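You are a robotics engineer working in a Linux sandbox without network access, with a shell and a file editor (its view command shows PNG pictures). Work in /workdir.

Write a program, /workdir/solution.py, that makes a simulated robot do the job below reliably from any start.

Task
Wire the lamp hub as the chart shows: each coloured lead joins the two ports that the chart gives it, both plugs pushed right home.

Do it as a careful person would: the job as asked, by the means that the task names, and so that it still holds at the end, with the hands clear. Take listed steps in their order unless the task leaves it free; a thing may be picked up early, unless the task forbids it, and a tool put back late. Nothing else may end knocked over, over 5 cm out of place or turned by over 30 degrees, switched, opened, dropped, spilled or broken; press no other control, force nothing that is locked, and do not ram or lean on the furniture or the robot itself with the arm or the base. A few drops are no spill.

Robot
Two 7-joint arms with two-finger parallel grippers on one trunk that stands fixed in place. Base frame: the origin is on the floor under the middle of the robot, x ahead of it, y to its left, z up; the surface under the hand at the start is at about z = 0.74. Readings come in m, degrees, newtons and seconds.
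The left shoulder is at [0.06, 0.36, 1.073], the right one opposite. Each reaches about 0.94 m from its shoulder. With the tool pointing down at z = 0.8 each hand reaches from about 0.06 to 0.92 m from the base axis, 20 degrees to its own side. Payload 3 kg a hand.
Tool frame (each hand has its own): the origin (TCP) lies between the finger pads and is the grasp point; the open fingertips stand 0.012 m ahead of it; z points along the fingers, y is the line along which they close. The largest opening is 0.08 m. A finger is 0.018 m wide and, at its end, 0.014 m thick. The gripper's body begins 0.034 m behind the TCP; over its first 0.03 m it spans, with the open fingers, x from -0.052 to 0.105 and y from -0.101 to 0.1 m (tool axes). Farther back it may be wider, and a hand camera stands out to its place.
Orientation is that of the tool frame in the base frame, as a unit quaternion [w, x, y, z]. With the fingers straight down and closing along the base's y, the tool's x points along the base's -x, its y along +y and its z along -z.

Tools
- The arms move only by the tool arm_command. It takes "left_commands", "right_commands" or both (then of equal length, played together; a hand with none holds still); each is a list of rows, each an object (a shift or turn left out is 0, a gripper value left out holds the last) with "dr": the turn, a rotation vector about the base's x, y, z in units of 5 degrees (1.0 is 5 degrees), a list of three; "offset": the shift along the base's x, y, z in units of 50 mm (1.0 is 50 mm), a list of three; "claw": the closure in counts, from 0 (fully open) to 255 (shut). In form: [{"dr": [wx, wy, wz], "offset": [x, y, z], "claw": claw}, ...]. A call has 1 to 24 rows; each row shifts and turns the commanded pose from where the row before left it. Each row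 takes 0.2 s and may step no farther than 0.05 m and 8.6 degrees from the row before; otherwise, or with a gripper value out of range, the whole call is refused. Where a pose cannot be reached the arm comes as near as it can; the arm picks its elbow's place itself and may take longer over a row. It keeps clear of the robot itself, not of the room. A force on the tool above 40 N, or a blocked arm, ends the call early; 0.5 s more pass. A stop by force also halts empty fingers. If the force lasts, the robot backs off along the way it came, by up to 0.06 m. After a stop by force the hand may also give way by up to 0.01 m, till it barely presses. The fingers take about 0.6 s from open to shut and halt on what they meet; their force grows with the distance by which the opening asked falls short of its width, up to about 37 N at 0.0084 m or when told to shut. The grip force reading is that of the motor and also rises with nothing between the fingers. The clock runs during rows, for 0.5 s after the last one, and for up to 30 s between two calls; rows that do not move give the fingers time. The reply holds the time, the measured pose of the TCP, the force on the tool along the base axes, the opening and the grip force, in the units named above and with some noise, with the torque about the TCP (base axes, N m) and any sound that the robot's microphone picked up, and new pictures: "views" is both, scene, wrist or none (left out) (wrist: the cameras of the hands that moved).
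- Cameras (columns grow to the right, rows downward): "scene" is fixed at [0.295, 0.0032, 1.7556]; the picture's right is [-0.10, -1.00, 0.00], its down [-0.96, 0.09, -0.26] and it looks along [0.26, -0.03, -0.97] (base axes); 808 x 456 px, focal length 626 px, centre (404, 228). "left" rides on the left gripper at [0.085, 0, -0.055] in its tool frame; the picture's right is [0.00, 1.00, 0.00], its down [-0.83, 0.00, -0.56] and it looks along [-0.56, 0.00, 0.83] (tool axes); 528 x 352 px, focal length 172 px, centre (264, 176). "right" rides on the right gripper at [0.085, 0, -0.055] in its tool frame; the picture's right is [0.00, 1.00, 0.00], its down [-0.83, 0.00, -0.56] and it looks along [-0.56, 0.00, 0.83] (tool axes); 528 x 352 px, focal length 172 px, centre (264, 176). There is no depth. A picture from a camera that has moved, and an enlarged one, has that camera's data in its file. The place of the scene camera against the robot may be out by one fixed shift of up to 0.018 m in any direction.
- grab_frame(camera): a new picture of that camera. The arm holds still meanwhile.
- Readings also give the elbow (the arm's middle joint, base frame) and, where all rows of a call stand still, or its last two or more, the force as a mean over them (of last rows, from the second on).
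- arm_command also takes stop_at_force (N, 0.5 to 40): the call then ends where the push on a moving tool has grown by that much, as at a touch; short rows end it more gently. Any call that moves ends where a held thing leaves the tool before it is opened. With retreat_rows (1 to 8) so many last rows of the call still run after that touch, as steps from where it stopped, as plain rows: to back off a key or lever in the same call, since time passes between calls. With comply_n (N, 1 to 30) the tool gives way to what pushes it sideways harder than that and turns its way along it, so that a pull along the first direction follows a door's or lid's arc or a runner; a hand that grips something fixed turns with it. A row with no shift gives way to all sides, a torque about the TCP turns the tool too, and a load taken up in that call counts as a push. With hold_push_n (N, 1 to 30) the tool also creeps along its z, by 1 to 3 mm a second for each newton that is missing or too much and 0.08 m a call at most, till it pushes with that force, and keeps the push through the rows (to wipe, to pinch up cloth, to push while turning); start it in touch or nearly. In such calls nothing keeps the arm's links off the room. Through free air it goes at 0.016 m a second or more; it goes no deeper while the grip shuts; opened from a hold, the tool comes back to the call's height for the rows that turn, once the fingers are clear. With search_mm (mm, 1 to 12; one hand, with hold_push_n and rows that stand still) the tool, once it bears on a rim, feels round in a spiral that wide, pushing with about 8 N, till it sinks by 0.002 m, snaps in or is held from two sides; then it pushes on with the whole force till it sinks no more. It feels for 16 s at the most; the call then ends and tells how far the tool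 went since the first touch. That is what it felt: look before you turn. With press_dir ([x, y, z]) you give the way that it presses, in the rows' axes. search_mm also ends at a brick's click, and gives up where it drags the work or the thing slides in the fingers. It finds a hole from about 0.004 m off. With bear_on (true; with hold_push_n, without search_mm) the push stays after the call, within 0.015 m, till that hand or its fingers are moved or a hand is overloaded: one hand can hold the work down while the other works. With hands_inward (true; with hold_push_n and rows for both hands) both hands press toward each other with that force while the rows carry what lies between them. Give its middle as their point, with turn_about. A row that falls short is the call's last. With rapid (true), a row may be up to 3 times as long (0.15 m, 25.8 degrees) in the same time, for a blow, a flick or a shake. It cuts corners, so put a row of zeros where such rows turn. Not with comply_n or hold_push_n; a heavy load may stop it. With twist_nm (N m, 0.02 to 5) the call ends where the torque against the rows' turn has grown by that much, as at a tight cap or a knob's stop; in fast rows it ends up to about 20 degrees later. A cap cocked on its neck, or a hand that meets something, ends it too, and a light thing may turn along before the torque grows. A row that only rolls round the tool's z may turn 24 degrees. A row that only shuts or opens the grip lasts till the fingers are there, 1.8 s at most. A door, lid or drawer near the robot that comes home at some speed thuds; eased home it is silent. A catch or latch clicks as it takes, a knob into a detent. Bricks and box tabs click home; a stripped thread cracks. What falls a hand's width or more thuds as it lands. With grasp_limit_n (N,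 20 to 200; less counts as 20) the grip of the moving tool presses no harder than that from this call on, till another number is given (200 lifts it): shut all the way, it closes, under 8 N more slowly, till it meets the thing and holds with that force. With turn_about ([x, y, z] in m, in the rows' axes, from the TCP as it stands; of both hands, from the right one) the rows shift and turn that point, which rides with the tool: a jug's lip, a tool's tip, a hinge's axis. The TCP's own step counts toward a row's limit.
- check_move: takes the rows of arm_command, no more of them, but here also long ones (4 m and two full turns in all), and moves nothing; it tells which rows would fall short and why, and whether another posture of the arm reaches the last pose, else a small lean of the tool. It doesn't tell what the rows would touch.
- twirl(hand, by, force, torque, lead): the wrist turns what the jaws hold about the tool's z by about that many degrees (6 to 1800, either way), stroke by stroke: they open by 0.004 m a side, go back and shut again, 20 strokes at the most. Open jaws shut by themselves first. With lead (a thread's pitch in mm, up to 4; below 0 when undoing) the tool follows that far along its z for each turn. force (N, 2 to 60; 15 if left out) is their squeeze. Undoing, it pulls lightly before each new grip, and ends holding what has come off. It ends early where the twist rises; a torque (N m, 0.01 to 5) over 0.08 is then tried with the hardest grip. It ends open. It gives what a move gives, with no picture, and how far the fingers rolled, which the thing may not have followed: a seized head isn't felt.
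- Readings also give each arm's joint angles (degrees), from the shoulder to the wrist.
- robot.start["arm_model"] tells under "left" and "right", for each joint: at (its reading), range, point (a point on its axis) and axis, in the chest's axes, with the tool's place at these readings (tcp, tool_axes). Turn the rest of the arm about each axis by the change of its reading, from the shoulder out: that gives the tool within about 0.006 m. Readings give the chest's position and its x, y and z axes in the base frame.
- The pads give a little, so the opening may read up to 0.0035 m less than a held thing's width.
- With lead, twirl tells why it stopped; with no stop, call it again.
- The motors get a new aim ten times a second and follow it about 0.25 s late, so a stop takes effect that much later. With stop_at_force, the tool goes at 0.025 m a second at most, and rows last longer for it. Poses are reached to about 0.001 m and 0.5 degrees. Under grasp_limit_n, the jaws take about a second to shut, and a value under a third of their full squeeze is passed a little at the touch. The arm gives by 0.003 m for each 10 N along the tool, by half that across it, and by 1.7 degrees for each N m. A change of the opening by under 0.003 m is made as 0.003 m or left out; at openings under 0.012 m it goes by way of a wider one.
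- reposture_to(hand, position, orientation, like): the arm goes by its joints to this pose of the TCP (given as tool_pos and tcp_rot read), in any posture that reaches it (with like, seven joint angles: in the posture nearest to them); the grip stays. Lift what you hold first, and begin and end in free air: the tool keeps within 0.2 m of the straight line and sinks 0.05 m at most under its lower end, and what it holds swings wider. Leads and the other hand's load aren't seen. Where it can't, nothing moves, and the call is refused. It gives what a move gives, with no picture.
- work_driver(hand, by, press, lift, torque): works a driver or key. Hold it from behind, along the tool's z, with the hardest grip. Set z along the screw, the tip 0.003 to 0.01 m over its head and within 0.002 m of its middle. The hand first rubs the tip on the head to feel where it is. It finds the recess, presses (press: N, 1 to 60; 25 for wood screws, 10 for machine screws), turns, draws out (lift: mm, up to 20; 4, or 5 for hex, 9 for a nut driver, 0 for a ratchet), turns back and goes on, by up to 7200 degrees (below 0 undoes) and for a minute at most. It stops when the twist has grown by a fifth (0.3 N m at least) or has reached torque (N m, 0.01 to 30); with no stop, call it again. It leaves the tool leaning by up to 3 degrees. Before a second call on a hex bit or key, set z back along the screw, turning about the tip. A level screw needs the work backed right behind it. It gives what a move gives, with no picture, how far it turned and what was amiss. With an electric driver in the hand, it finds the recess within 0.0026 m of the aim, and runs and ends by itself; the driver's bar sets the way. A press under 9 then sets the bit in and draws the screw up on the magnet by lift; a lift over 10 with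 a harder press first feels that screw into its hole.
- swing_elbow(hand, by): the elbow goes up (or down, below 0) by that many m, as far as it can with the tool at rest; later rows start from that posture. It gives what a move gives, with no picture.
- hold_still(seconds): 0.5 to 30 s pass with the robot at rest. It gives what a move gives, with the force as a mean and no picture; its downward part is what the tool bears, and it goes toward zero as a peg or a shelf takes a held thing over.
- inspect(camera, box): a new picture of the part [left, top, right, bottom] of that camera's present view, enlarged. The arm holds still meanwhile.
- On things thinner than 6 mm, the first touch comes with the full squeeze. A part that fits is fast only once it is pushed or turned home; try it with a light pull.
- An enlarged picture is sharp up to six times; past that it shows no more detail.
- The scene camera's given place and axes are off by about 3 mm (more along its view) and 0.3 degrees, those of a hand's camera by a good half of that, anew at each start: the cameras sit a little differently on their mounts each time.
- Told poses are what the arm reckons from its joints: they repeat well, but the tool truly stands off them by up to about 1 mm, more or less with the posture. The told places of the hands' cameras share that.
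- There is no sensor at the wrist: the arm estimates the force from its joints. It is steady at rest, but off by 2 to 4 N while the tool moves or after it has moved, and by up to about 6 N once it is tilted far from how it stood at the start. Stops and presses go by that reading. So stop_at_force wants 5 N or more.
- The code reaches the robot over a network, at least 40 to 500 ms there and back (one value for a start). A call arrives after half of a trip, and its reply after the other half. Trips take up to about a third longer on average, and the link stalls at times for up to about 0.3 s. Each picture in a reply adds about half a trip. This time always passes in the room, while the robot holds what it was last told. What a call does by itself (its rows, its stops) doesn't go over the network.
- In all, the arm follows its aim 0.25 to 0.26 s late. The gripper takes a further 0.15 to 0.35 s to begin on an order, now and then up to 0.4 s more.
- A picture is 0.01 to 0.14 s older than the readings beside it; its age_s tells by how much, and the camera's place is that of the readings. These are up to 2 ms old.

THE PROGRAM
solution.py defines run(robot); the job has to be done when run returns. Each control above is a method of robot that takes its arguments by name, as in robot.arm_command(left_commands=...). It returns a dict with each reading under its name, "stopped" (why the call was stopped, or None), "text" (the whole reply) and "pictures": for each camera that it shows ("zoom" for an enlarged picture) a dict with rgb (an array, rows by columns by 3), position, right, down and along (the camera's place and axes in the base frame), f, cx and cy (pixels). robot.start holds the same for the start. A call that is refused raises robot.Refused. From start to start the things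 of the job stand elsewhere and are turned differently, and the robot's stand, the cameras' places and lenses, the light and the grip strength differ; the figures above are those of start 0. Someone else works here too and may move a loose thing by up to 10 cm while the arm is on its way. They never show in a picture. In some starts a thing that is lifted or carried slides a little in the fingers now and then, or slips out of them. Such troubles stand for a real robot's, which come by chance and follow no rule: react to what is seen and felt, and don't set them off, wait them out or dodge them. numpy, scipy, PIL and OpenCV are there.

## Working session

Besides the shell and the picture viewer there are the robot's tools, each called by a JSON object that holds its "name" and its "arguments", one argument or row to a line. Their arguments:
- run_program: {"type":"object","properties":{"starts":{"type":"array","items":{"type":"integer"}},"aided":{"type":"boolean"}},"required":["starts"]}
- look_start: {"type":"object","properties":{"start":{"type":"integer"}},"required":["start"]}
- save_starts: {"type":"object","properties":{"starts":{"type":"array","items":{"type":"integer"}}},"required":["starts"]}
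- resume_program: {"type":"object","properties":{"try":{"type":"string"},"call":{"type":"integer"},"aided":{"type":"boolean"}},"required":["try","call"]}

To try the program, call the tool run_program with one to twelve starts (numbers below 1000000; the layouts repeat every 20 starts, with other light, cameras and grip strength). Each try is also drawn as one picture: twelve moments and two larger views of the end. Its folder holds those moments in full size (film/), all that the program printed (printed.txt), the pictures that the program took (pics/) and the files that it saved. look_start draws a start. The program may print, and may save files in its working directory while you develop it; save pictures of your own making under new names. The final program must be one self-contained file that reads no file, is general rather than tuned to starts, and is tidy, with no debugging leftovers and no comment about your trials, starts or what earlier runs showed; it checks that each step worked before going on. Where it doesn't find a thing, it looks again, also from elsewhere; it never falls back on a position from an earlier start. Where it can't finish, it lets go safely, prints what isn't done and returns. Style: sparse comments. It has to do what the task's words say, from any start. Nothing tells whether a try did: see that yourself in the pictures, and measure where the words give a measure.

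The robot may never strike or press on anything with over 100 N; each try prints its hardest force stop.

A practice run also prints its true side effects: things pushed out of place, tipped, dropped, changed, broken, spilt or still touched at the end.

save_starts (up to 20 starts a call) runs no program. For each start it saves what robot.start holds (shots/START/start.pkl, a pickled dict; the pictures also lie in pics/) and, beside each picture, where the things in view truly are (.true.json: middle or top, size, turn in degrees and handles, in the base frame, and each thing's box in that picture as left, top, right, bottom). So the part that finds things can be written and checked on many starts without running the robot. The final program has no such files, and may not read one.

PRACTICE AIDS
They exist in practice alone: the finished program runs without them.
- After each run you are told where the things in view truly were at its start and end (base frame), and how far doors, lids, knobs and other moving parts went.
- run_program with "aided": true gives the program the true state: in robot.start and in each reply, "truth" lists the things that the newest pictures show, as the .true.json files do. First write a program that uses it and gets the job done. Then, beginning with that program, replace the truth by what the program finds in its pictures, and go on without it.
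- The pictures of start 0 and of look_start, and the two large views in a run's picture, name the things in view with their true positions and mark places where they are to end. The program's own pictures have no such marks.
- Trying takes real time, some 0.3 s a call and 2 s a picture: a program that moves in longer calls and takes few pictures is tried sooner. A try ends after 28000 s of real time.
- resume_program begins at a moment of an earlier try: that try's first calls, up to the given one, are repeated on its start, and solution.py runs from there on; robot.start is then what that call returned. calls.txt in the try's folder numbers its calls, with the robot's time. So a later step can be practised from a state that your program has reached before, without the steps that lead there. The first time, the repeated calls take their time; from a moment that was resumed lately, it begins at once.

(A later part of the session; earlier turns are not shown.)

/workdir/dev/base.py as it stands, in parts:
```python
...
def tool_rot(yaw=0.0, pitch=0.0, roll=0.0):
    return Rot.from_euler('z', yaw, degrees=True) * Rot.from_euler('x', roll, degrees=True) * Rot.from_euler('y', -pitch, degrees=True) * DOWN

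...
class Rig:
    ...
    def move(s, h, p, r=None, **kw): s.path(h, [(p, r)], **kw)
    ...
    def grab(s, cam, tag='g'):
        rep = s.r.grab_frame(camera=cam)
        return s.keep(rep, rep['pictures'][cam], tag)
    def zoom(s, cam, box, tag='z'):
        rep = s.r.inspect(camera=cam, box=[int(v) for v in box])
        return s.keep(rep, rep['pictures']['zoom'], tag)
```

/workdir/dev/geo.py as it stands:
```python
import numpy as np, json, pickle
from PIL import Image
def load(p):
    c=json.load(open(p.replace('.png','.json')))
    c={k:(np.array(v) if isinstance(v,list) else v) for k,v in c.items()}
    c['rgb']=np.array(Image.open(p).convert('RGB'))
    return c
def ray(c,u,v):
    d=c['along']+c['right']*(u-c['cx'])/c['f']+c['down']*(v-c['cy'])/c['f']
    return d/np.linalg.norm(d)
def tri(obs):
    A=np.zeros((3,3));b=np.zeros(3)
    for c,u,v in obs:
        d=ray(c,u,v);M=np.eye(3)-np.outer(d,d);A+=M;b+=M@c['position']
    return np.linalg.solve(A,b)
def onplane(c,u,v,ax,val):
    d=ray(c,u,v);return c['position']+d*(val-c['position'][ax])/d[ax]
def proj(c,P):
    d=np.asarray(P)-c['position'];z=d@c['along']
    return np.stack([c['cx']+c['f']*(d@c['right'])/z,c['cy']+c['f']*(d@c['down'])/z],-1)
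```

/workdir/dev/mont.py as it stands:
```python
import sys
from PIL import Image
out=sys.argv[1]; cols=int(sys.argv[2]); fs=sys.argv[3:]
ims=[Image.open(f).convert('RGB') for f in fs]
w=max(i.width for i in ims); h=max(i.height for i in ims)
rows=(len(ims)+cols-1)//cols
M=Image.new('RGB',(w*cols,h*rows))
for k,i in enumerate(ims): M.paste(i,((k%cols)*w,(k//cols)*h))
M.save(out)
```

{"name": "run_program", "arguments": {
  "starts": [0],
  "aided": true
}}

```text
start 0: the program crashed; ended at 54 s after 29 calls; force stops 0; side effects: none; picture: runs/005_start0/film.png
truly, at the start (base frame, m): yellow lead middle [0.444, -0.178, 0.752]; yellow jack plug middle [0.57, -0.152, 0.755], turned -89.0 degrees; yellow jack plug middle [0.571, -0.2, 0.755], turned -89.0 degrees; blue lead middle [0.438, 0.262, 0.752]; blue jack plug middle [0.563, 0.288, 0.755], turned -89.0 degrees; blue jack plug middle [0.564, 0.24, 0.755], turned -89.0 degrees; purple lead middle [0.448, -0.398, 0.752]; purple jack plug middle [0.574, -0.372, 0.755], turned -89.0 degrees; purple jack plug middle [0.574, -0.42, 0.755], turned -89.0 degrees; green lead middle [0.441, 0.042, 0.752]; green jack plug middle [0.567, 0.068, 0.755], turned -89.0 degrees; green jack plug middle [0.568, 0.02, 0.755], turned -89.0 degrees; orange lead middle [0.439, 0.152, 0.752]; orange jack plug middle [0.565, 0.178, 0.755], turned -89.0 degrees; orange jack plug middle [0.566, 0.13, 0.755], turned -89.0 degrees; white lead middle [0.446, -0.288, 0.752]
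truly, at the end (base frame, m): yellow lead middle [0.49, -0.008, 0.775]; yellow jack plug middle [0.575, -0.136, 0.755], turned 50.0 degrees; yellow jack plug middle [0.615, 0.085, 0.786], turned -89.0 degrees; blue lead middle [0.438, 0.262, 0.752]; blue jack plug middle [0.563, 0.288, 0.755], turned -89.0 degrees; blue jack plug middle [0.564, 0.24, 0.755], turned -89.0 degrees; purple lead middle [0.448, -0.398, 0.752]; purple jack plug middle [0.574, -0.372, 0.755], turned -89.0 degrees; purple jack plug middle [0.574, -0.42, 0.755], turned -89.0 degrees; green lead middle [0.441, 0.042, 0.752]; green jack plug middle [0.567, 0.068, 0.755], turned -89.0 degrees; green jack plug middle [0.568, 0.02, 0.755], turned -89.0 degrees; orange lead middle [0.439, 0.152, 0.752]; orange jack plug middle [0.565, 0.178, 0.755], turned -89.0 degrees; orange jack plug middle [0.566, 0.13, 0.755], turned -89.0 degrees; white lead middle [0.446, -0.288, 0.752]
  0.8 -0.6] 0.57 [-16.6, 0.5, 1.9] 0.0096 t 17.4
right [0.5614 0.0841 0.9034] err [-0.6 -1.  -0.8] 0.33 [-1.1, 2.1, -1.3] 0.0235 t 20.8
right [ 0.4 -0.5  1. ] err [1.6 0.8 0.2] 0.26 [-0.4, 2.4, -0.5] 0.0235 t 25.6
left [ 0.5399 -0.1277  0.92  ] err [-0.2  1.6  2.2] 0.00 [-0.4, -0.4, -0.3] 0.0233 t 31.2
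[{'name': 'yellow jack plug', 'centre': [0.575, -0.136, 0.756], 'size': [0.011, 0.011, 0.051], 'yaw': 49.0, 'tilt': 90, 'foot_top_z': [0.748, 0.763]}, {'name': 'yellow jack plug', 'centre': [0.615, 0.085, 0.786], 'size': [0.011, 0.011, 0.051], 'yaw': -89.0, 'tilt': 90, 'foot_top_z': [0.78, 0.792]}] [{'name': 'yellow lead', 'centre': [0.49, -0.008, 0.775], 'corners': [[0.415, -0.009, 0.765], [0.557, -0.12, 0.756], [0.591, 0.084, 0.786], [0.415, -0.002, 0.784]], 'top_z': 0.809}]
yaw 139.0 -41.63353933657038 0.02408318915758453
left [ 0.5728 -0.134   0.805 ] err [0.1 0.7 1.4] 0.20 [1.0, 0.7, 0.0] 0.0233 t 34.6
left [ 0.5728 -0.134   0.764 ] err [ 2.2 -0.4 12.9] 2.51 [-4.0, 5.4, 20.1] 0.0233 t 36.0
left [0.5904 0.1947 0.794 ] err [0.6 0.4 1.7] 0.02 [-0.3, 1.0, 1.0] 0.0 t 42.1
[{'name': 'yellow jack plug', 'centre': [0.575, -0.136, 0.755], 'size': [0.011, 0.011, 0.051], 'yaw': 49.0, 'tilt': 90, 'foot_top_z': [0.748, 0.763]}, {'name': 'yellow jack plug', 'centre': [0.615, 0.085, 0.786], 'size': [0.011, 0.011, 0.051], 'yaw': -89.0, 'tilt': 90, 'foot_top_z': [0.78, 0.792]}]
left [0.6164 0.1951 0.794 ] err [-2.   0.7  1.6] 0.13 [-7.7, 3.2, 2.5] 0.0 t 44.0
left [0.5645 0.195  0.9057] err [-0.1  0.9  0.9] 0.12 [-0.2, 0.3, 0.7] 0.024 t 48.0
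left [0.4 0.5 1. ] err [-0.3  0.   0.9] 0.36 [1.2, -0.4, 1.0] 0.024 t 51.0
right [ 0.5428 -0.3117  0.92  ] err [ 0.3 -0.6  1.8] 0.16 [-0.6, 3.5, 0.6] 0.0235 t 53.8
[] [{'name': 'white lead', 'centre': [0.446, -0.288, 0.752], 'corners': [[0.37, -0.266, 0.752], [0.369, -0.314, 0.752], [0.549, -0.31, 0.755], [0.548, -0.262, 0.755]], 'top_z': 0.755}]
Traceback (most recent call last):
  File "solution.py", line 110, in run
    pick(g,'right','white',at(-244)); insert(g,'right','white','TEMP')
    ~~~~^^^^^^^^^^^^^^^^^^^^^^^^^^^^
  File "solution.py", line 71, in pick
    t=min(ps,key=lambda t:np.linalg.norm(np.array(t['centre'])[:2]-near[:2]) + (1 if t['centre'][2]>0.778 else 0))
ValueError: min() iterable argument is empty
```

```bash
cd /workdir; cd runs/005_start0/pics; ls | grep png; python3 /workdir/dev/mont.py /workdir/v/a.png 2 $(ls *scene.png | tail -2) $(ls *zoom.png | sed -n '4p;5p')
```

```text
000_left.png
000_right.png
000_scene.png
004_zoom.png
006_zoom.png
011_zoom.png
016_scene.png
020_zoom.png
022_zoom.png
027_zoom.png
032_scene.png
036_zoom.png
```

View /workdir/v/a.png

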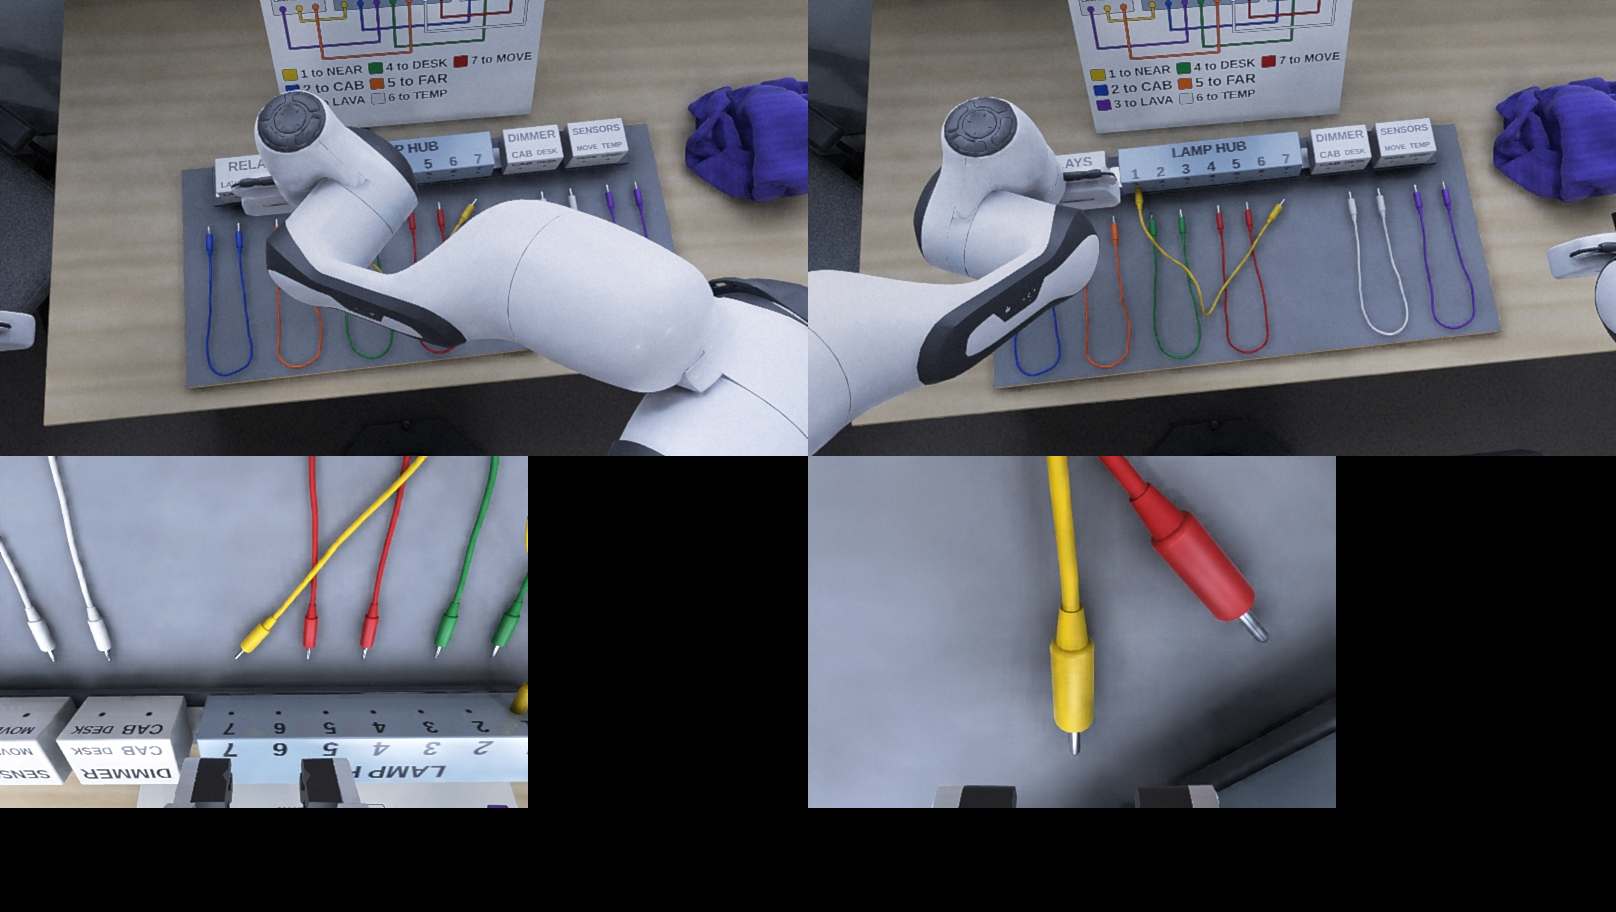

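```bash
cd /workdir
cd dev; cat > col.py <<'EOF'
from geo import *
import cv2
names=['blue','orange','green','red','yellow','white','purple']
U=[354,306,244,196,134,86,24,-24,-86,-134,-196,-244,-306,-354]
res={n:[] for n in names+['board']}
for s in range(20):
    th=[]
    for c in ['scene','left','right']:
        th+=json.load(open(f'../shots/{s}/pics/000_{c}.true.json'))['things']
    b=max([t for t in th if t['name']=='blue jack plug'],key=lambda t:t['centre'][1])['centre']
    p=min([t for t in th if t['name']=='purple jack plug'],key=lambda t:t['centre'][1])['centre']
    b=np.array(b);p=np.array(p)
    for cam in ['left','right']:
        c=load(f'../shots/{s}/pics/000_{cam}.png')
        row=[]
        bs=[]
        for k in range(0,14,2):
            P=(b+p)/2+(b-p)*(U[k]-24)/708-[0.05,0,0]
            u,v=proj(c,P)
            if 40<u<490 and 2<v<215: bs.append(c['rgb'][int(v),int(u)])
        if not bs: continue
        g=np.median(bs,0)
        for k,uu in enumerate(U):
            P=(b+p)/2+(b-p)*uu/708-[0.002,0,0]
            u,v=proj(c,P)
            if 40<u<490 and 4<v<215:
                w=c['rgb'][int(v)-2:int(v)+3,int(u)-2:int(u)+3].reshape(-1,3).astype(np.float32)
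                n=names[k//2]
                sc=w.sum(1) if n=='white' else np.ptp(w/g,axis=1)
                px=w[np.argsort(-sc)[:3]].mean(0)
                hsv=cv2.cvtColor((px/g*0.5).astype(np.float32)[None,None],cv2.COLOR_RGB2HSV)[0,0]
                h0=cv2.cvtColor((px/255).astype(np.float32)[None,None],cv2.COLOR_RGB2HSV)[0,0]
                res[n].append([(hsv[0]+60)%360-60,hsv[1],hsv[2]*2,(h0[0]+60)%360-60,h0[1],h0[2]])
        res['board'].append([*g,g[0]/g[1],g[2]/g[1],0])
np.set_printoptions(precision=2,suppress=True)
for n,r in res.items():
    r=np.array(r);print(n,len(r));print(np.percentile(r,[2,50,98],axis=0))
EOF
python3 col.py
```

```text
blue 37
[[223.42   0.54   1.14 225.21   0.61   0.57]
 [225.11   0.6    1.29 226.24   0.68   0.78]
 [226.7    0.68   1.39 227.14   0.74   0.89]]
orange 47
[[17.64  0.65  1.44 16.17  0.58  0.62]
 [19.43  0.72  1.7  18.98  0.65  0.82]
 [21.43  0.78  1.9  21.59  0.73  0.95]]
green 66
[[127.73   0.41   0.78 140.02   0.43   0.42]
 [130.99   0.51   1.01 144.06   0.55   0.52]
 [133.07   0.59   1.15 150.08   0.63   0.65]]
red 72
[[-0.18  0.59  1.16 -7.51  0.55  0.5 ]
 [ 0.84  0.66  1.34 -4.29  0.62  0.65]
 [ 1.75  0.72  1.48 -2.4   0.69  0.73]]
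yellow 72
[[45.37  0.65  1.3  47.9   0.58  0.64]
 [46.57  0.72  1.67 51.39  0.65  0.8 ]
 [48.54  0.79  1.82 54.94  0.73  0.92]]
white 61
[[ 32.4    0.11   1.55 206.48   0.02   0.78]
 [ 38.4    0.13   1.74 218.4    0.07   0.92]
 [ 44.27   0.16   1.92 272.37   0.14   1.  ]]
purple 49
[[269.15   0.47   1.06 255.65   0.53   0.63]
 [272.02   0.52   1.25 260.28   0.58   0.77]
 [273.57   0.57   1.44 263.88   0.64   0.87]]
board 36
[[106.3  115.1  132.9    0.88   1.11   0.  ]
 [125.   134.   153.     0.93   1.15   0.  ]
 [140.   149.55 172.9    0.97   1.2    0.  ]]
```

```bash
cd /workdir; cat > dev/e4.py <<'EOF'
def run(robot):
    g = Rig(robot)
    tr=[t for t in robot.start['truth'] if 'plug' in t['name']]
    b=np.array(max(tr,key=lambda t:t['centre'][1])['centre']); p=np.array(min(tr,key=lambda t:t['centre'][1])['centre'])
    xf=(b[0]+p[0])/2+0.06; yc=(b[1]+p[1])/2
    g.move('right',[0.42,-0.25,1.0],tool_rot())
    g.move('left',[0.42,0.25,1.0],tool_rot())
    g.grab('left','wide'); g.grab('right','wide')
    g.zoom('left',[88,0,440,235],'wide2')
    rep=robot.check_move(left_commands=[{'offset':[0,0,-2]},{'offset':[8,-8,0]}]); print({k:v for k,v in rep.items() if k!='truth'})
    rep=robot.check_move(left_commands=[{'offset':[0,0,-2]},{'dr':[0,0,30]}]); print({k:v for k,v in rep.items() if k!='truth'})
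    rep=robot.check_move(left_commands=[{'offset':[0,0,-2]},{'dr':[0,0,-30]}]); print({k:v for k,v in rep.items() if k!='truth'})
    g.move('right',[0.40,-0.5,1.0],tool_rot())
    g.move('left',[xf-0.05,yc+0.03,1.0],tool_rot(0,35))
    g.grab('left','chart'); g.zoom('left',[132,60,396,236],'chart2')
    for u in (0.0,0.2):
        g.move('left',[xf-0.10,yc+u,0.86],tool_rot(0,0))
        g.zoom('left',[114,60,414,260],'ports')
        g.move('left',[xf-0.15,yc+u+0.05,0.82],tool_rot(0,15))
        g.zoom('left',[114,60,414,260],'ports')
    g.move('left',[0.40,0.5,1.0],tool_rot())
    for u in (-0.05,-0.2):
        g.move('right',[xf-0.10,yc+u,0.86],tool_rot(0,0))
        g.zoom('right',[114,60,414,260],'ports')
        g.move('right',[xf-0.15,yc+u-0.05,0.82],tool_rot(0,15))
        g.zoom('right',[114,60,414,260],'ports')
    g.move('right',[xf-0.2,yc-0.2,0.92],tool_rot(0,0))
    g.zoom('right',[114,20,414,220],'look')
    g.move('right',[xf-0.063,yc-0.196,0.81],tool_rot(0,0),claw=180)
    g.zoom('right',[176,117,352,235],'close')
EOF
cat dev/base.py dev/e4.py > solution.py
```

```text
(no output)
```

{"name": "run_program", "arguments": {
  "starts": [1,8,9,12,18,15],
  "aided": true
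}}

```text
start 1: the program ran to its end; ended at 25 s after 33 calls; force stops 0; side effects: none; picture: runs/006_start1/film.png
truly, at the start (base frame, m): yellow lead middle [0.49, -0.093, 0.752]; yellow jack plug middle [0.616, -0.07, 0.755], turned -90.0 degrees; yellow jack plug middle [0.616, -0.118, 0.755], turned -90.0 degrees; blue lead middle [0.493, 0.347, 0.752]; blue jack plug middle [0.619, 0.37, 0.755], turned -90.0 degrees; blue jack plug middle [0.619, 0.322, 0.755], turned -90.0 degrees; purple lead middle [0.488, -0.313, 0.752]; purple jack plug middle [0.615, -0.29, 0.755], turned -90.0 degrees; purple jack plug middle [0.615, -0.338, 0.755], turned -90.0 degrees; green lead middle [0.492, 0.127, 0.752]; green jack plug middle [0.618, 0.15, 0.755], turned -90.0 degrees; green jack plug middle [0.617, 0.102, 0.755], turned -90.0 degrees; orange lead middle [0.492, 0.237, 0.752]; orange jack plug middle [0.618, 0.26, 0.755], turned -90.0 degrees; orange jack plug middle [0.618, 0.212, 0.755], turned -90.0 degrees; white lead middle [0.489, -0.203, 0.752]
truly, at the end (base frame, m): yellow lead middle [0.49, -0.093, 0.752]; yellow jack plug middle [0.616, -0.07, 0.755], turned -90.0 degrees; yellow jack plug middle [0.616, -0.118, 0.755], turned -90.0 degrees; blue lead middle [0.493, 0.347, 0.752]; blue jack plug middle [0.619, 0.37, 0.755], turned -90.0 degrees; blue jack plug middle [0.619, 0.322, 0.755], turned -90.0 degrees; purple lead middle [0.488, -0.313, 0.752]; purple jack plug middle [0.615, -0.29, 0.755], turned -90.0 degrees; purple jack plug middle [0.615, -0.338, 0.755], turned -90.0 degrees; green lead middle [0.492, 0.127, 0.752]; green jack plug middle [0.618, 0.15, 0.755], turned -90.0 degrees; green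 jack plug middle [0.617, 0.102, 0.755], turned -90.0 degrees; orange lead middle [0.492, 0.237, 0.752]; orange jack plug middle [0.618, 0.26, 0.755], turned -90.0 degrees; orange jack plug middle [0.618, 0.212, 0.755], turned -90.0 degrees; white lead middle [0.489, -0.203, 0.752]
right [ 0.42 -0.25  1.  ] err [-0.1 -0.1 -0.5] 0.16 [-0.6, -1.0, 1.2] 0.08 t 1.7
left [0.42 0.25 1.  ] err [ 0.   0.2 -0.3] 0.28 [-0.7, -2.5, 0.9] 0.08 t 2.9
{'stopped': None, 'text': 'left hand would fall short: row 2 (row 2: the arm is stretched; short by 0.111 m and 0.0 degrees; no clear posture reaches the last pose from here)', 'left hand would fall short': 'row 2 (row 2: the arm is stretched; short by 0.111 m and 0.0 degrees; no clear posture reaches the last pose from here)', 'pictures': {}}
{'stopped': None, 'text': 'every row is in reach', 'every row is in reach': '', 'pictures': {}}
{'stopped': None, 'text': 'every row is in reach', 'every row is in reach': '', 'pictures': {}}
right [ 0.4 -0.5  1. ] err [ 0.  -0.2 -0.3] 0.26 [-0.5, 0.2, -0.4] 0.08 t 5.3
left [0.627 0.046 1.   ] err [-0.1 -0.6 -1.2] 0.23 [-2.5, -1.7, -1.3] 0.08 t 7.4
left [0.577 0.016 0.86 ] err [-0.2  0.4  0.2] 0.26 [-1.6, -1.7, 2.4] 0.08 t 9.4
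left [0.527 0.066 0.82 ] err [-0.2  0.5  0.5] 0.24 [-0.6, -3.6, 0.1] 0.08 t 10.5
left [0.577 0.216 0.86 ] err [ 0.1  0.4 -0.3] 0.49 [-2.6, -1.0, 0.4] 0.08 t 12.0
left [0.527 0.266 0.82 ] err [0.  0.  0.3] 0.13 [-2.4, -1.9, 0.1] 0.08 t 13.2
left [0.4 0.5 1. ] err [-1.  -0.4  0. ] 0.43 [-2.0, -1.5, -0.8] 0.08 t 15.5
right [ 0.577 -0.034  0.86 ] err [ 0.4 -0.3 -1. ] 0.20 [-0.8, -0.5, 0.6] 0.08 t 18.6
right [ 0.527 -0.084  0.82 ] err [ 0.6 -0.7 -0.5] 0.26 [-1.6, -0.9, 0.0] 0.08 t 19.9
right [ 0.577 -0.184  0.86 ] err [1.  0.  0.1] 0.43 [-1.8, -1.8, -0.6] 0.08 t 21.2
right [ 0.527 -0.234  0.82 ] err [ 1.1  0.  -0.5] 0.37 [-1.1, -1.8, 0.2] 0.08 t 22.5
right [ 0.477 -0.184  0.92 ] err [ 0.9 -1.2 -1. ] 0.20 [0.3, -2.7, 0.2] 0.08 t 23.8
right [ 0.614 -0.18   0.81 ] err [ 0.8  0.  -0.5] 0.49 [-2.3, -1.8, -1.1] 0.0238 t 25.3

start 8: the program ran to its end; ended at 24 s after 33 calls; force stops 0; side effects: none; picture: runs/006_start8/film.png
truly, at the start (base frame, m): yellow lead middle [0.487, -0.097, 0.752]; yellow jack plug middle [0.614, -0.073, 0.755], turned -90.0 degrees; yellow jack plug middle [0.613, -0.121, 0.755], turned -90.0 degrees; blue lead middle [0.488, 0.343, 0.752]; blue jack plug middle [0.614, 0.367, 0.755], turned -90.0 degrees; blue jack plug middle [0.614, 0.319, 0.755], turned -90.0 degrees; purple lead middle [0.487, -0.317, 0.752]; purple jack plug middle [0.613, -0.293, 0.755], turned -90.0 degrees; purple jack plug middle [0.613, -0.341, 0.755], turned -90.0 degrees; green lead middle [0.488, 0.123, 0.752]; green jack plug middle [0.614, 0.147, 0.755], turned -90.0 degrees; green jack plug middle [0.614, 0.099, 0.755], turned -90.0 degrees; orange lead middle [0.488, 0.233, 0.752]; orange jack plug middle [0.614, 0.257, 0.755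], turned -90.0 degrees; orange jack plug middle [0.614, 0.209, 0.755], turned -90.0 degrees; white lead middle [0.487, -0.207, 0.752]
truly, at the end (base frame, m): yellow lead middle [0.487, -0.097, 0.752]; yellow jack plug middle [0.614, -0.073, 0.755], turned -90.0 degrees; yellow jack plug middle [0.613, -0.121, 0.755], turned -90.0 degrees; blue lead middle [0.488, 0.343, 0.752]; blue jack plug middle [0.614, 0.367, 0.755], turned -90.0 degrees; blue jack plug middle [0.614, 0.319, 0.755], turned -90.0 degrees; purple lead middle [0.487, -0.317, 0.752]; purple jack plug middle [0.613, -0.293, 0.755], turned -90.0 degrees; purple jack plug middle [0.613, -0.341, 0.755], turned -90.0 degrees; green lead middle [0.488, 0.123, 0.752]; green jack plug middle [0.614, 0.147, 0.755], turned -90.0 degrees; green jack plug middle [0.614, 0.099, 0.755], turned -90.0 degrees; orange lead middle [0.488, 0.233, 0.752]; orange jack plug middle [0.614, 0.257, 0.755], turned -90.0 degrees; orange jack plug middle [0.614, 0.209, 0.755], turned -90.0 degrees; white lead middle [0.487, -0.207, 0.752]
right [ 0.42 -0.25  1.  ] err [-0.4 -0.5 -0.4] 0.16 [0.8, -2.1, 0.2] 0.08 t 1.4
left [0.42 0.25 1.  ] err [ 0.5 -0.2 -0.7] 0.26 [0.0, 0.2, 1.0] 0.08 t 2.4
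{'stopped': None, 'text': 'left hand would fall short: row 2 (row 2: the arm is stretched; short by 0.111 m and 0.0 degrees; no clear posture reaches the last pose from here)', 'left hand would fall short': 'row 2 (row 2: the arm is stretched; short by 0.111 m and 0.0 degrees; no clear posture reaches the last pose from here)', 'pictures': {}}
{'stopped': None, 'text': 'every row is in reach', 'every row is in reach': '', 'pictures': {}}
{'stopped': None, 'text': 'every row is in reach', 'every row is in reach': '', 'pictures': {}}
right [ 0.4 -0.5  1. ] err [-0.5 -0.4  0.8] 0.36 [0.7, -0.6, 2.0] 0.08 t 4.6
left [0.6235 0.043  1.    ] err [-0.5 -1.  -0.5] 0.36 [-0.3, -0.3, 0.8] 0.08 t 6.5
left [0.5735 0.013  0.86  ] err [-0.3 -0.7  0.3] 0.11 [-0.9, -0.7, -0.6] 0.08 t 8.2
left [0.5235 0.063  0.82  ] err [0.  0.  0.4] 0.46 [1.0, -2.6, 1.6] 0.08 t 9.4
left [0.5735 0.213  0.86  ] err [-0.1 -0.5 -0.2] 0.26 [0.9, -1.9, -0.7] 0.08 t 10.8
left [0.5235 0.263  0.82  ] err [ 0.4 -0.7  0. ] 0.26 [1.5, -0.9, 2.0] 0.08 t 12.1
left [0.4 0.5 1. ] err [ 0.2 -0.6  0.2] 0.40 [2.3, -0.5, 1.7] 0.08 t 14.3
right [ 0.5735 -0.037   0.86  ] err [ 0.  -0.2 -1. ] 0.32 [0.1, -1.2, 0.7] 0.08 t 17.3
right [ 0.5235 -0.087   0.82  ] err [0.5 0.1 0.5] 0.31 [1.5, -1.1, 0.9] 0.08 t 18.3
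right [ 0.5735 -0.187   0.86  ] err [ 0.4 -0.4  0.4] 0.38 [-0.4, -0.4, 0.5] 0.08 t 19.6
right [ 0.5235 -0.237   0.82  ] err [0.7 1.  0.1] 0.24 [1.1, -2.2, 1.5] 0.08 t 20.6
right [ 0.4735 -0.187   0.92  ] err [-0.1  0.  -1.2] 0.26 [1.6, -0.2, -1.1] 0.08 t 21.8
right [ 0.6105 -0.183   0.81  ] err [ 0.3 -0.3 -0.7] 0.34 [-0.7, -0.6, 0.7] 0.024 t 23.7

start 9: the program ran to its end; ended at 31 s after 33 calls; force stops 0; side effects: none; picture: runs/006_start9/film.png
truly, at the start (base frame, m): yellow lead middle [0.39, 0.004, 0.752]; yellow jack plug middle [0.516, 0.028, 0.755], turned -90.0 degrees; yellow jack plug middle [0.517, -0.02, 0.755], turned -90.0 degrees; blue lead middle [0.388, 0.444, 0.752]; blue jack plug middle [0.514, 0.468, 0.755], turned -90.0 degrees; blue jack plug middle [0.515, 0.42, 0.755], turned -90.0 degrees; purple lead middle [0.391, -0.216, 0.752]; purple jack plug middle [0.517, -0.192, 0.755], turned -90.0 degrees; purple jack plug middle [0.517, -0.24, 0.755], turned -90.0 degrees; green lead middle [0.39, 0.224, 0.752]; green jack plug middle [0.515, 0.248, 0.755], turned -90.0 degrees; green jack plug middle [0.516, 0.2, 0.755], turned -90.0 degrees; orange lead middle [0.389, 0.334, 0.752]; orange jack plug middle [0.515, 0.358, 0.755], turned -90.0 degrees; orange jack plug middle [0.515, 0.31, 0.755], turned -90.0 degrees; white lead middle [0.391, -0.106, 0.752]
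truly, at the end (base frame, m): yellow lead middle [0.39, 0.004, 0.752]; yellow jack plug middle [0.516, 0.028, 0.755], turned -90.0 degrees; yellow jack plug middle [0.517, -0.02, 0.755], turned -90.0 degrees; blue lead middle [0.388, 0.444, 0.752]; blue jack plug middle [0.514, 0.468, 0.755], turned -90.0 degrees; blue jack plug middle [0.515, 0.42, 0.755], turned -90.0 degrees; purple lead middle [0.391, -0.216, 0.752]; purple jack plug middle [0.517, -0.192, 0.755], turned -90.0 degrees; purple jack plug middle [0.517, -0.24, 0.755], turned -90.0 degrees; green lead middle [0.39, 0.224, 0.752]; green jack plug middle [0.515, 0.248, 0.755], turned -90.0 degrees; green jack plug middle [0.516, 0.2, 0.755], turned -90.0 degrees; orange lead middle [0.389, 0.334, 0.752]; orange jack plug middle [0.515, 0.358, 0.755], turned -90.0 degrees; orange jack plug middle [0.515, 0.31, 0.755], turned -90.0 degrees; white lead middle [0.391, -0.106, 0.752]
right [ 0.42 -0.25  1.  ] err [-0.6  0.1 -0.4] 0.20 [0.3, 0.8, 0.4] 0.08 t 1.6
left [0.42 0.25 1.  ] err [-0.3 -0.1 -0.4] 0.16 [1.0, -1.6, 0.4] 0.08 t 2.7
{'stopped': None, 'text': 'left hand would fall short: row 2 (row 2: the arm is stretched; short by 0.111 m and 0.0 degrees; no clear posture reaches the last pose from here)', 'left hand would fall short': 'row 2 (row 2: the arm is stretched; short by 0.111 m and 0.0 degrees; no clear posture reaches the last pose from here)', 'pictures': {}}
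{'stopped': None, 'text': 'every row is in reach', 'every row is in reach': '', 'pictures': {}}
{'stopped': None, 'text': 'every row is in reach', 'every row is in reach': '', 'pictures': {}}
right [ 0.4 -0.5  1. ] err [-0.9 -0.1 -0.3] 0.26 [0.4, 0.5, 0.9] 0.08 t 5.1
left [0.5255 0.144  1.    ] err [-0.6 -0.3  0. ] 0.28 [-1.0, 0.3, 0.3] 0.08 t 6.7
left [0.4755 0.114  0.86  ] err [-0.   0.1 -0.4] 0.26 [0.4, -0.7, 0.1] 0.08 t 8.7
left [0.4255 0.164  0.82  ] err [ 0.3 -0.2  0.3] 0.31 [0.7, -0.8, 0.7] 0.08 t 10.0
left [0.4755 0.314  0.86  ] err [-0.9 -0.3 -0.4] 0.26 [-0.2, -1.4, -0.1] 0.08 t 11.6
left [0.4255 0.364  0.82  ] err [-0.3  0.3  0.3] 0.21 [0.7, -0.8, -0.2] 0.08 t 14.7
   > left hand out of reach, approached as far as the arm can: row 3 (row 3: joint 6, 7 at its end (1 is at the shoulder); short by 0.024 m and 2.0 degrees)
left [0.4 0.5 1. ] err [  14.5  -82.6 -110.3] 9.52 [-0.2, 0.0, 0.0] 0.08 t 18.7
right [0.4755 0.064  0.86  ] err [ 0.9 -0.8 -0.1] 0.11 [0.9, -0.6, 1.0] 0.08 t 22.9
right [0.4255 0.014  0.82  ] err [ 0.3 -0.3 -0.7] 0.17 [-0.7, -0.4, 0.1] 0.08 t 24.8
right [ 0.4755 -0.086   0.86  ] err [0.5 0.  0.3] 0.16 [0.6, 0.4, 0.7] 0.08 t 26.3
right [ 0.4255 -0.136   0.82  ] err [ 0.9 -0.3 -0.2] 0.39 [-0.4, -0.6, 0.7] 0.08 t 27.6
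right [ 0.3755 -0.086   0.92  ] err [ 0.2  0.3 -1. ] 0.34 [0.2, -0.8, -0.7] 0.08 t 29.0
right [ 0.5125 -0.082   0.81  ] err [ 1.2  0.5 -0.5] 0.32 [0.3, 0.5, 0.6] 0.0234 t 30.5

start 12: the program ran to its end; ended at 32 s after 33 calls; force stops 0; side effects: none; picture: runs/006_start12/film.png
truly, at the start (base frame, m): yellow lead middle [0.544, -0.147, 0.752]; yellow jack plug middle [0.67, -0.12, 0.755], turned -89.0 degrees; yellow jack plug middle [0.671, -0.168, 0.755], turned -89.0 degrees; blue lead middle [0.534, 0.293, 0.752]; blue jack plug middle [0.66, 0.32, 0.755], turned -89.0 degrees; blue jack plug middle [0.661, 0.272, 0.755], turned -89.0 degrees; purple lead middle [0.549, -0.367, 0.752]; purple jack plug middle [0.674, -0.34, 0.755], turned -89.0 degrees; purple jack plug middle [0.675, -0.388, 0.755], turned -89.0 degrees; green lead middle [0.539, 0.073, 0.752]; green jack plug middle [0.665, 0.1, 0.755], turned -89.0 degrees; green jack plug middle [0.666, 0.052, 0.755], turned -89.0 degrees; orange lead middle [0.537, 0.183, 0.752]; orange jack plug middle [0.662, 0.21, 0.755], turned -89.0 degrees; orange jack plug middle [0.663, 0.162, 0.755], turned -89.0 degrees; white lead middle [0.547, -0.257, 0.752]
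truly, at the end (base frame, m): yellow lead middle [0.544, -0.147, 0.752]; yellow jack plug middle [0.67, -0.12, 0.755], turned -89.0 degrees; yellow jack plug middle [0.671, -0.168, 0.755], turned -89.0 degrees; blue lead middle [0.534, 0.293, 0.752]; blue jack plug middle [0.66, 0.32, 0.755], turned -89.0 degrees; blue jack plug middle [0.661, 0.272, 0.755], turned -89.0 degrees; purple lead middle [0.549, -0.367, 0.752]; purple jack plug middle [0.674, -0.34, 0.755], turned -89.0 degrees; purple jack plug middle [0.675, -0.388, 0.755], turned -89.0 degrees; green lead middle [0.539, 0.073, 0.752]; green jack plug middle [0.665, 0.1, 0.755], turned -89.0 degrees; green jack plug middle [0.666, 0.052, 0.755], turned -89.0 degrees; orange lead middle [0.537, 0.183, 0.752]; orange jack plug middle [0.662, 0.21, 0.755], turned -89.0 degrees; orange jack plug middle [0.663, 0.162, 0.755], turned -89.0 degrees; white lead middle [0.547, -0.257, 0.752]
right [ 0.42 -0.25  1.  ] err [-0.8  0.  -0.7] 0.16 [-1.2, 0.1, 2.2] 0.08 t 1.7
left [0.42 0.25 1.  ] err [-0.3 -0.6 -0.5] 0.36 [-0.4, 1.8, -0.8] 0.08 t 4.2
{'stopped': None, 'text': 'left hand would fall short: row 2 (row 2: the arm is stretched; short by 0.112 m and 0.0 degrees; no clear posture reaches the last pose from here)', 'left hand would fall short': 'row 2 (row 2: the arm is stretched; short by 0.112 m and 0.0 degrees; no clear posture reaches the last pose from here)', 'pictures': {}}
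{'stopped': None, 'text': 'every row is in reach', 'every row is in reach': '', 'pictures': {}}
{'stopped': None, 'text': 'every row is in reach', 'every row is in reach': '', 'pictures': {}}
right [ 0.4 -0.5  1. ] err [-0.9 -0.3 -0.1] 0.36 [-1.6, 0.1, 3.2] 0.08 t 6.3
left [ 0.6775 -0.004   1.    ] err [-0.4  0.3 -0.2] 0.16 [-1.0, -0.1, -0.3] 0.08 t 9.4
left [ 0.6275 -0.034   0.86  ] err [0.3 0.8 0.2] 0.34 [1.3, -0.8, 0.2] 0.08 t 11.3
left [0.5775 0.016  0.82  ] err [ 0.1 -0.7 -0.5] 0.30 [-0.9, 0.0, 0.2] 0.08 t 13.1
left [0.6275 0.166  0.86  ] err [ 0.3 -1.  -0.3] 0.16 [-1.0, 0.1, -0.1] 0.08 t 15.3
left [0.5775 0.216  0.82  ] err [-0.7 -1.3  0.7] 0.26 [-1.5, 0.8, -0.2] 0.08 t 16.3
left [0.4 0.5 1. ] err [ 0.6 -0.6 -0.6] 0.26 [0.1, -0.5, -0.5] 0.08 t 19.4
right [ 0.6275 -0.084   0.86  ] err [ 1.  -1.3  0.5] 0.11 [-2.7, -1.0, 1.0] 0.08 t 22.9
right [ 0.5775 -0.134   0.82  ] err [ 1.2  0.4 -0.8] 0.17 [-0.6, -0.6, 1.2] 0.08 t 24.7
right [ 0.6275 -0.234   0.86  ] err [ 0.9  0.2 -0.4] 0.50 [-1.4, -0.8, -0.7] 0.08 t 26.1
right [ 0.5775 -0.284   0.82  ] err [ 0.5 -0.1  0.2] 0.13 [-1.6, 0.0, 3.8] 0.08 t 27.2
right [ 0.5275 -0.234   0.92  ] err [ 0.8 -0.7 -0.5] 0.32 [-1.1, -1.3, 2.5] 0.08 t 29.3
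right [ 0.6645 -0.23    0.81  ] err [-0.   0.   0.3] 0.43 [-1.0, -1.4, 0.0] 0.0235 t 31.5

start 18: the program ran to its end; ended at 32 s after 33 calls; force stops 0; side effects: none; picture: runs/006_start18/film.png
truly, at the start (base frame, m): yellow lead middle [0.392, -0.183, 0.752]; yellow jack plug middle [0.518, -0.159, 0.755], turned -90.0 degrees; yellow jack plug middle [0.518, -0.207, 0.755], turned -90.0 degrees; blue lead middle [0.392, 0.257, 0.752]; blue jack plug middle [0.518, 0.281, 0.755], turned -90.0 degrees; blue jack plug middle [0.518, 0.233, 0.755], turned -90.0 degrees; purple lead middle [0.392, -0.403, 0.752]; purple jack plug middle [0.518, -0.379, 0.755], turned -90.0 degrees; purple jack plug middle [0.518, -0.427, 0.755], turned -90.0 degrees; green lead middle [0.392, 0.037, 0.752]; green jack plug middle [0.518, 0.061, 0.755], turned -90.0 degrees; green jack plug middle [0.518, 0.013, 0.755], turned -90.0 degrees; orange lead middle [0.392, 0.147, 0.752]; orange jack plug middle [0.518, 0.171, 0.755], turned -90.0 degrees; orange jack plug middle [0.518, 0.123, 0.755], turned -90.0 degrees; white lead middle [0.392, -0.293, 0.752]
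truly, at the end (base frame, m): yellow lead middle [0.392, -0.183, 0.752]; yellow jack plug middle [0.518, -0.159, 0.755], turned -90.0 degrees; yellow jack plug middle [0.518, -0.207, 0.755], turned -90.0 degrees; blue lead middle [0.392, 0.257, 0.752]; blue jack plug middle [0.518, 0.281, 0.755], turned -90.0 degrees; blue jack plug middle [0.518, 0.233, 0.755], turned -90.0 degrees; purple lead middle [0.392, -0.403, 0.752]; purple jack plug middle [0.518, -0.379, 0.755], turned -90.0 degrees; purple jack plug middle [0.518, -0.427, 0.755], turned -90.0 degrees; green lead middle [0.392, 0.037, 0.752]; green jack plug middle [0.518, 0.061, 0.755], turned -90.0 degrees; green jack plug middle [0.518, 0.013, 0.755], turned -90.0 degrees; orange lead middle [0.392, 0.147, 0.752]; orange jack plug middle [0.518, 0.171, 0.755], turned -90.0 degrees; orange jack plug middle [0.518, 0.123, 0.755], turned -90.0 degrees; white lead middle [0.392, -0.293, 0.752]
right [ 0.42 -0.25  1.  ] err [ 0.  -0.3 -0.4] 0.28 [1.1, -0.8, 0.0] 0.08 t 1.3
left [0.42 0.25 1.  ] err [-0.4  0.2 -0.2] 0.28 [0.8, -0.2, -0.9] 0.08 t 3.3
{'stopped': None, 'text': 'left hand would fall short: row 2 (row 2: the arm is stretched; short by 0.111 m and 0.0 degrees; no clear posture reaches the last pose from here)', 'left hand would fall short': 'row 2 (row 2: the arm is stretched; short by 0.111 m and 0.0 degrees; no clear posture reaches the last pose from here)', 'pictures': {}}
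{'stopped': None, 'text': 'every row is in reach', 'every row is in reach': '', 'pictures': {}}
{'stopped': None, 'text': 'every row is in reach', 'every row is in reach': '', 'pictures': {}}
right [ 0.4 -0.5  1. ] err [ 0.1 -0.1  0.3] 0.26 [0.6, 1.4, -0.4] 0.08 t 6.8
left [ 0.528 -0.043  1.   ] err [-0.5 -0.   0.2] 0.14 [1.4, -0.8, -2.4] 0.08 t 9.2
left [ 0.478 -0.073  0.86 ] err [-1.2 -0.1  0.5] 0.28 [0.3, 0.2, -0.3] 0.08 t 11.6
left [ 0.428 -0.023  0.82 ] err [-0.5 -0.   0.5] 0.26 [2.9, -0.5, -1.4] 0.08 t 12.9
left [0.478 0.127 0.86 ] err [-1.1 -0.3  0.3] 0.23 [0.5, -1.4, -0.5] 0.08 t 14.8
left [0.428 0.177 0.82 ] err [-0.3 -0.7  0.8] 0.33 [0.9, -0.1, -0.5] 0.08 t 16.5
left [0.4 0.5 1. ] err [-1.2 -0.8  0.5] 0.36 [1.0, 0.3, 0.1] 0.08 t 19.5
right [ 0.478 -0.123  0.86 ] err [-0.3  0.1  0.6] 0.23 [0.3, -1.3, 0.0] 0.08 t 22.2
right [ 0.428 -0.173  0.82 ] err [ 0.6 -0.4  0.4] 0.24 [1.0, -1.9, -0.7] 0.08 t 23.9
right [ 0.478 -0.273  0.86 ] err [-0.1 -0.1  0.4] 0.53 [0.4, 0.3, 1.2] 0.08 t 25.8
right [ 0.428 -0.323  0.82 ] err [0.5 0.1 0.1] 0.17 [0.7, -0.7, 0.3] 0.08 t 27.9
right [ 0.378 -0.273  0.92 ] err [-0.1  0.5  0.1] 0.43 [0.9, -0.8, -1.5] 0.08 t 29.6
right [ 0.515 -0.269  0.81 ] err [ 0.5 -0.6 -0.3] 0.34 [-0.7, -0.8, 0.9] 0.0234 t 31.4

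start 15: the program ran to its end; ended at 27 s after 33 calls; force stops 0; side effects: none; picture: runs/006_start15/film.png
truly, at the start (base frame, m): yellow lead middle [0.443, -0.011, 0.752]; yellow jack plug middle [0.569, 0.011, 0.755], turned -90.0 degrees; yellow jack plug middle [0.569, -0.036, 0.755], turned -90.0 degrees; blue lead middle [0.446, 0.428, 0.752]; blue jack plug middle [0.572, 0.451, 0.755], turned -90.0 degrees; blue jack plug middle [0.572, 0.404, 0.755], turned -90.0 degrees; purple lead middle [0.441, -0.231, 0.752]; purple jack plug middle [0.568, -0.209, 0.755], turned -90.0 degrees; purple jack plug middle [0.567, -0.256, 0.755], turned -90.0 degrees; green lead middle [0.445, 0.208, 0.752]; green jack plug middle [0.571, 0.231, 0.755], turned -90.0 degrees; green jack plug middle [0.57, 0.183, 0.755], turned -90.0 degrees; orange lead middle [0.445, 0.319, 0.752]; orange jack plug middle [0.571, 0.341, 0.755], turned -90.0 degrees; orange jack plug middle [0.571, 0.293, 0.755], turned -90.0 degrees; white lead middle [0.442, -0.122, 0.752]
truly, at the end (base frame, m): yellow lead middle [0.443, -0.011, 0.752]; yellow jack plug middle [0.569, 0.011, 0.755], turned -90.0 degrees; yellow jack plug middle [0.569, -0.036, 0.755], turned -90.0 degrees; blue lead middle [0.446, 0.428, 0.752]; blue jack plug middle [0.572, 0.451, 0.755], turned -90.0 degrees; blue jack plug middle [0.572, 0.404, 0.755], turned -90.0 degrees; purple lead middle [0.441, -0.231, 0.752]; purple jack plug middle [0.568, -0.209, 0.755], turned -90.0 degrees; purple jack plug middle [0.567, -0.256, 0.755], turned -90.0 degrees; green lead middle [0.445, 0.208, 0.752]; green jack plug middle [0.571, 0.231, 0.755], turned -90.0 degrees; green jack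 plug middle [0.57, 0.183, 0.755], turned -90.0 degrees; orange lead middle [0.445, 0.319, 0.752]; orange jack plug middle [0.571, 0.341, 0.755], turned -90.0 degrees; orange jack plug middle [0.571, 0.293, 0.755], turned -90.0 degrees; white lead middle [0.442, -0.122, 0.752]
right [ 0.42 -0.25  1.  ] err [-0.1 -0.7 -0.4] 0.28 [0.7, -0.6, 2.1] 0.08 t 1.6
left [0.42 0.25 1.  ] err [-0.3 -0.4  0.4] 0.11 [1.1, 0.9, 1.3] 0.08 t 2.6
{'stopped': None, 'text': 'left hand would fall short: row 2 (row 2: the arm is stretched; short by 0.111 m and 0.0 degrees; no clear posture reaches the last pose from here)', 'left hand would fall short': 'row 2 (row 2: the arm is stretched; short by 0.111 m and 0.0 degrees; no clear posture reaches the last pose from here)', 'pictures': {}}
{'stopped': None, 'text': 'every row is in reach', 'every row is in reach': '', 'pictures': {}}
{'stopped': None, 'text': 'every row is in reach', 'every row is in reach': '', 'pictures': {}}
right [ 0.4 -0.5  1. ] err [0.  0.  0.4] 0.32 [-0.9, 0.1, 1.0] 0.08 t 5.2
left [0.5795 0.1275 1.    ] err [-0.4 -0.3  0.1] 0.20 [-0.9, -0.1, -1.1] 0.08 t 6.8
left [0.5295 0.0975 0.86  ] err [ 0.1 -0.6 -0.3] 0.28 [3.1, -0.5, 0.6] 0.08 t 8.8
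left [0.4795 0.1475 0.82  ] err [-0.3 -0.   0. ] 0.31 [2.4, -0.5, -1.4] 0.08 t 10.2
left [0.5295 0.2975 0.86  ] err [-0.2  0.   0.5] 0.43 [1.2, -0.8, 0.0] 0.08 t 11.8
left [0.4795 0.3475 0.82  ] err [-0.2 -0.4  0.1] 0.18 [0.3, 1.1, -2.9] 0.08 t 13.4
left [0.4 0.5 1. ] err [-0.5 -0.6  0. ] 0.28 [0.0, 0.5, -0.7] 0.08 t 16.2
right [0.5295 0.0475 0.86  ] err [ 0.  -0.8 -0.2] 0.26 [-0.3, -0.6, 1.3] 0.08 t 19.4
right [ 0.4795 -0.0025  0.82  ] err [ 0.6 -0.2 -0.4] 0.26 [-0.8, 0.2, 1.2] 0.08 t 20.7
right [ 0.5295 -0.1025  0.86  ] err [ 1.1 -1.   0. ] 0.20 [-0.8, -0.5, 0.9] 0.08 t 22.4
right [ 0.4795 -0.1525  0.82  ] err [ 0.5 -0.3  0. ] 0.24 [-0.3, 0.4, 1.0] 0.08 t 23.8
right [ 0.4295 -0.1025  0.92  ] err [ 0.5 -0.8  0. ] 0.34 [-0.3, -0.6, 0.5] 0.08 t 25.2
right [ 0.5665 -0.0985  0.81  ] err [ 0.7 -0.4 -0.4] 0.28 [-1.6, -1.2, 1.2] 0.0232 t 27.3
```

```bash
cd /workdir
python3 - <<'EOF'
import pickle,glob
from PIL import Image
fs=sorted(glob.glob('runs/006_start8/p*.pkl'))
print(fs)
sel=[0,2,3,4,5,6,7,13,14]
M=Image.new('RGB',(528*3,352*3))
for k,i in enumerate(sel): M.paste(Image.fromarray(pickle.load(open(fs[i],'rb'))['pic']['rgb']),((k%3)*528,(k//3)*352))
M.save('v/a.png')
EOF
```

```text
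['runs/006_start8/p001_wide.pkl', 'runs/006_start8/p002_wide.pkl', 'runs/006_start8/p003_wide2.pkl', 'runs/006_start8/p004_chart.pkl', 'runs/006_start8/p005_chart2.pkl', 'runs/006_start8/p006_ports.pkl', 'runs/006_start8/p007_ports.pkl', 'runs/006_start8/p008_ports.pkl', 'runs/006_start8/p009_ports.pkl', 'runs/006_start8/p010_ports.pkl', 'runs/006_start8/p011_ports.pkl', 'runs/006_start8/p012_ports.pkl', 'runs/006_start8/p013_ports.pkl', 'runs/006_start8/p014_look.pkl', 'runs/006_start8/p015_close.pkl']
```

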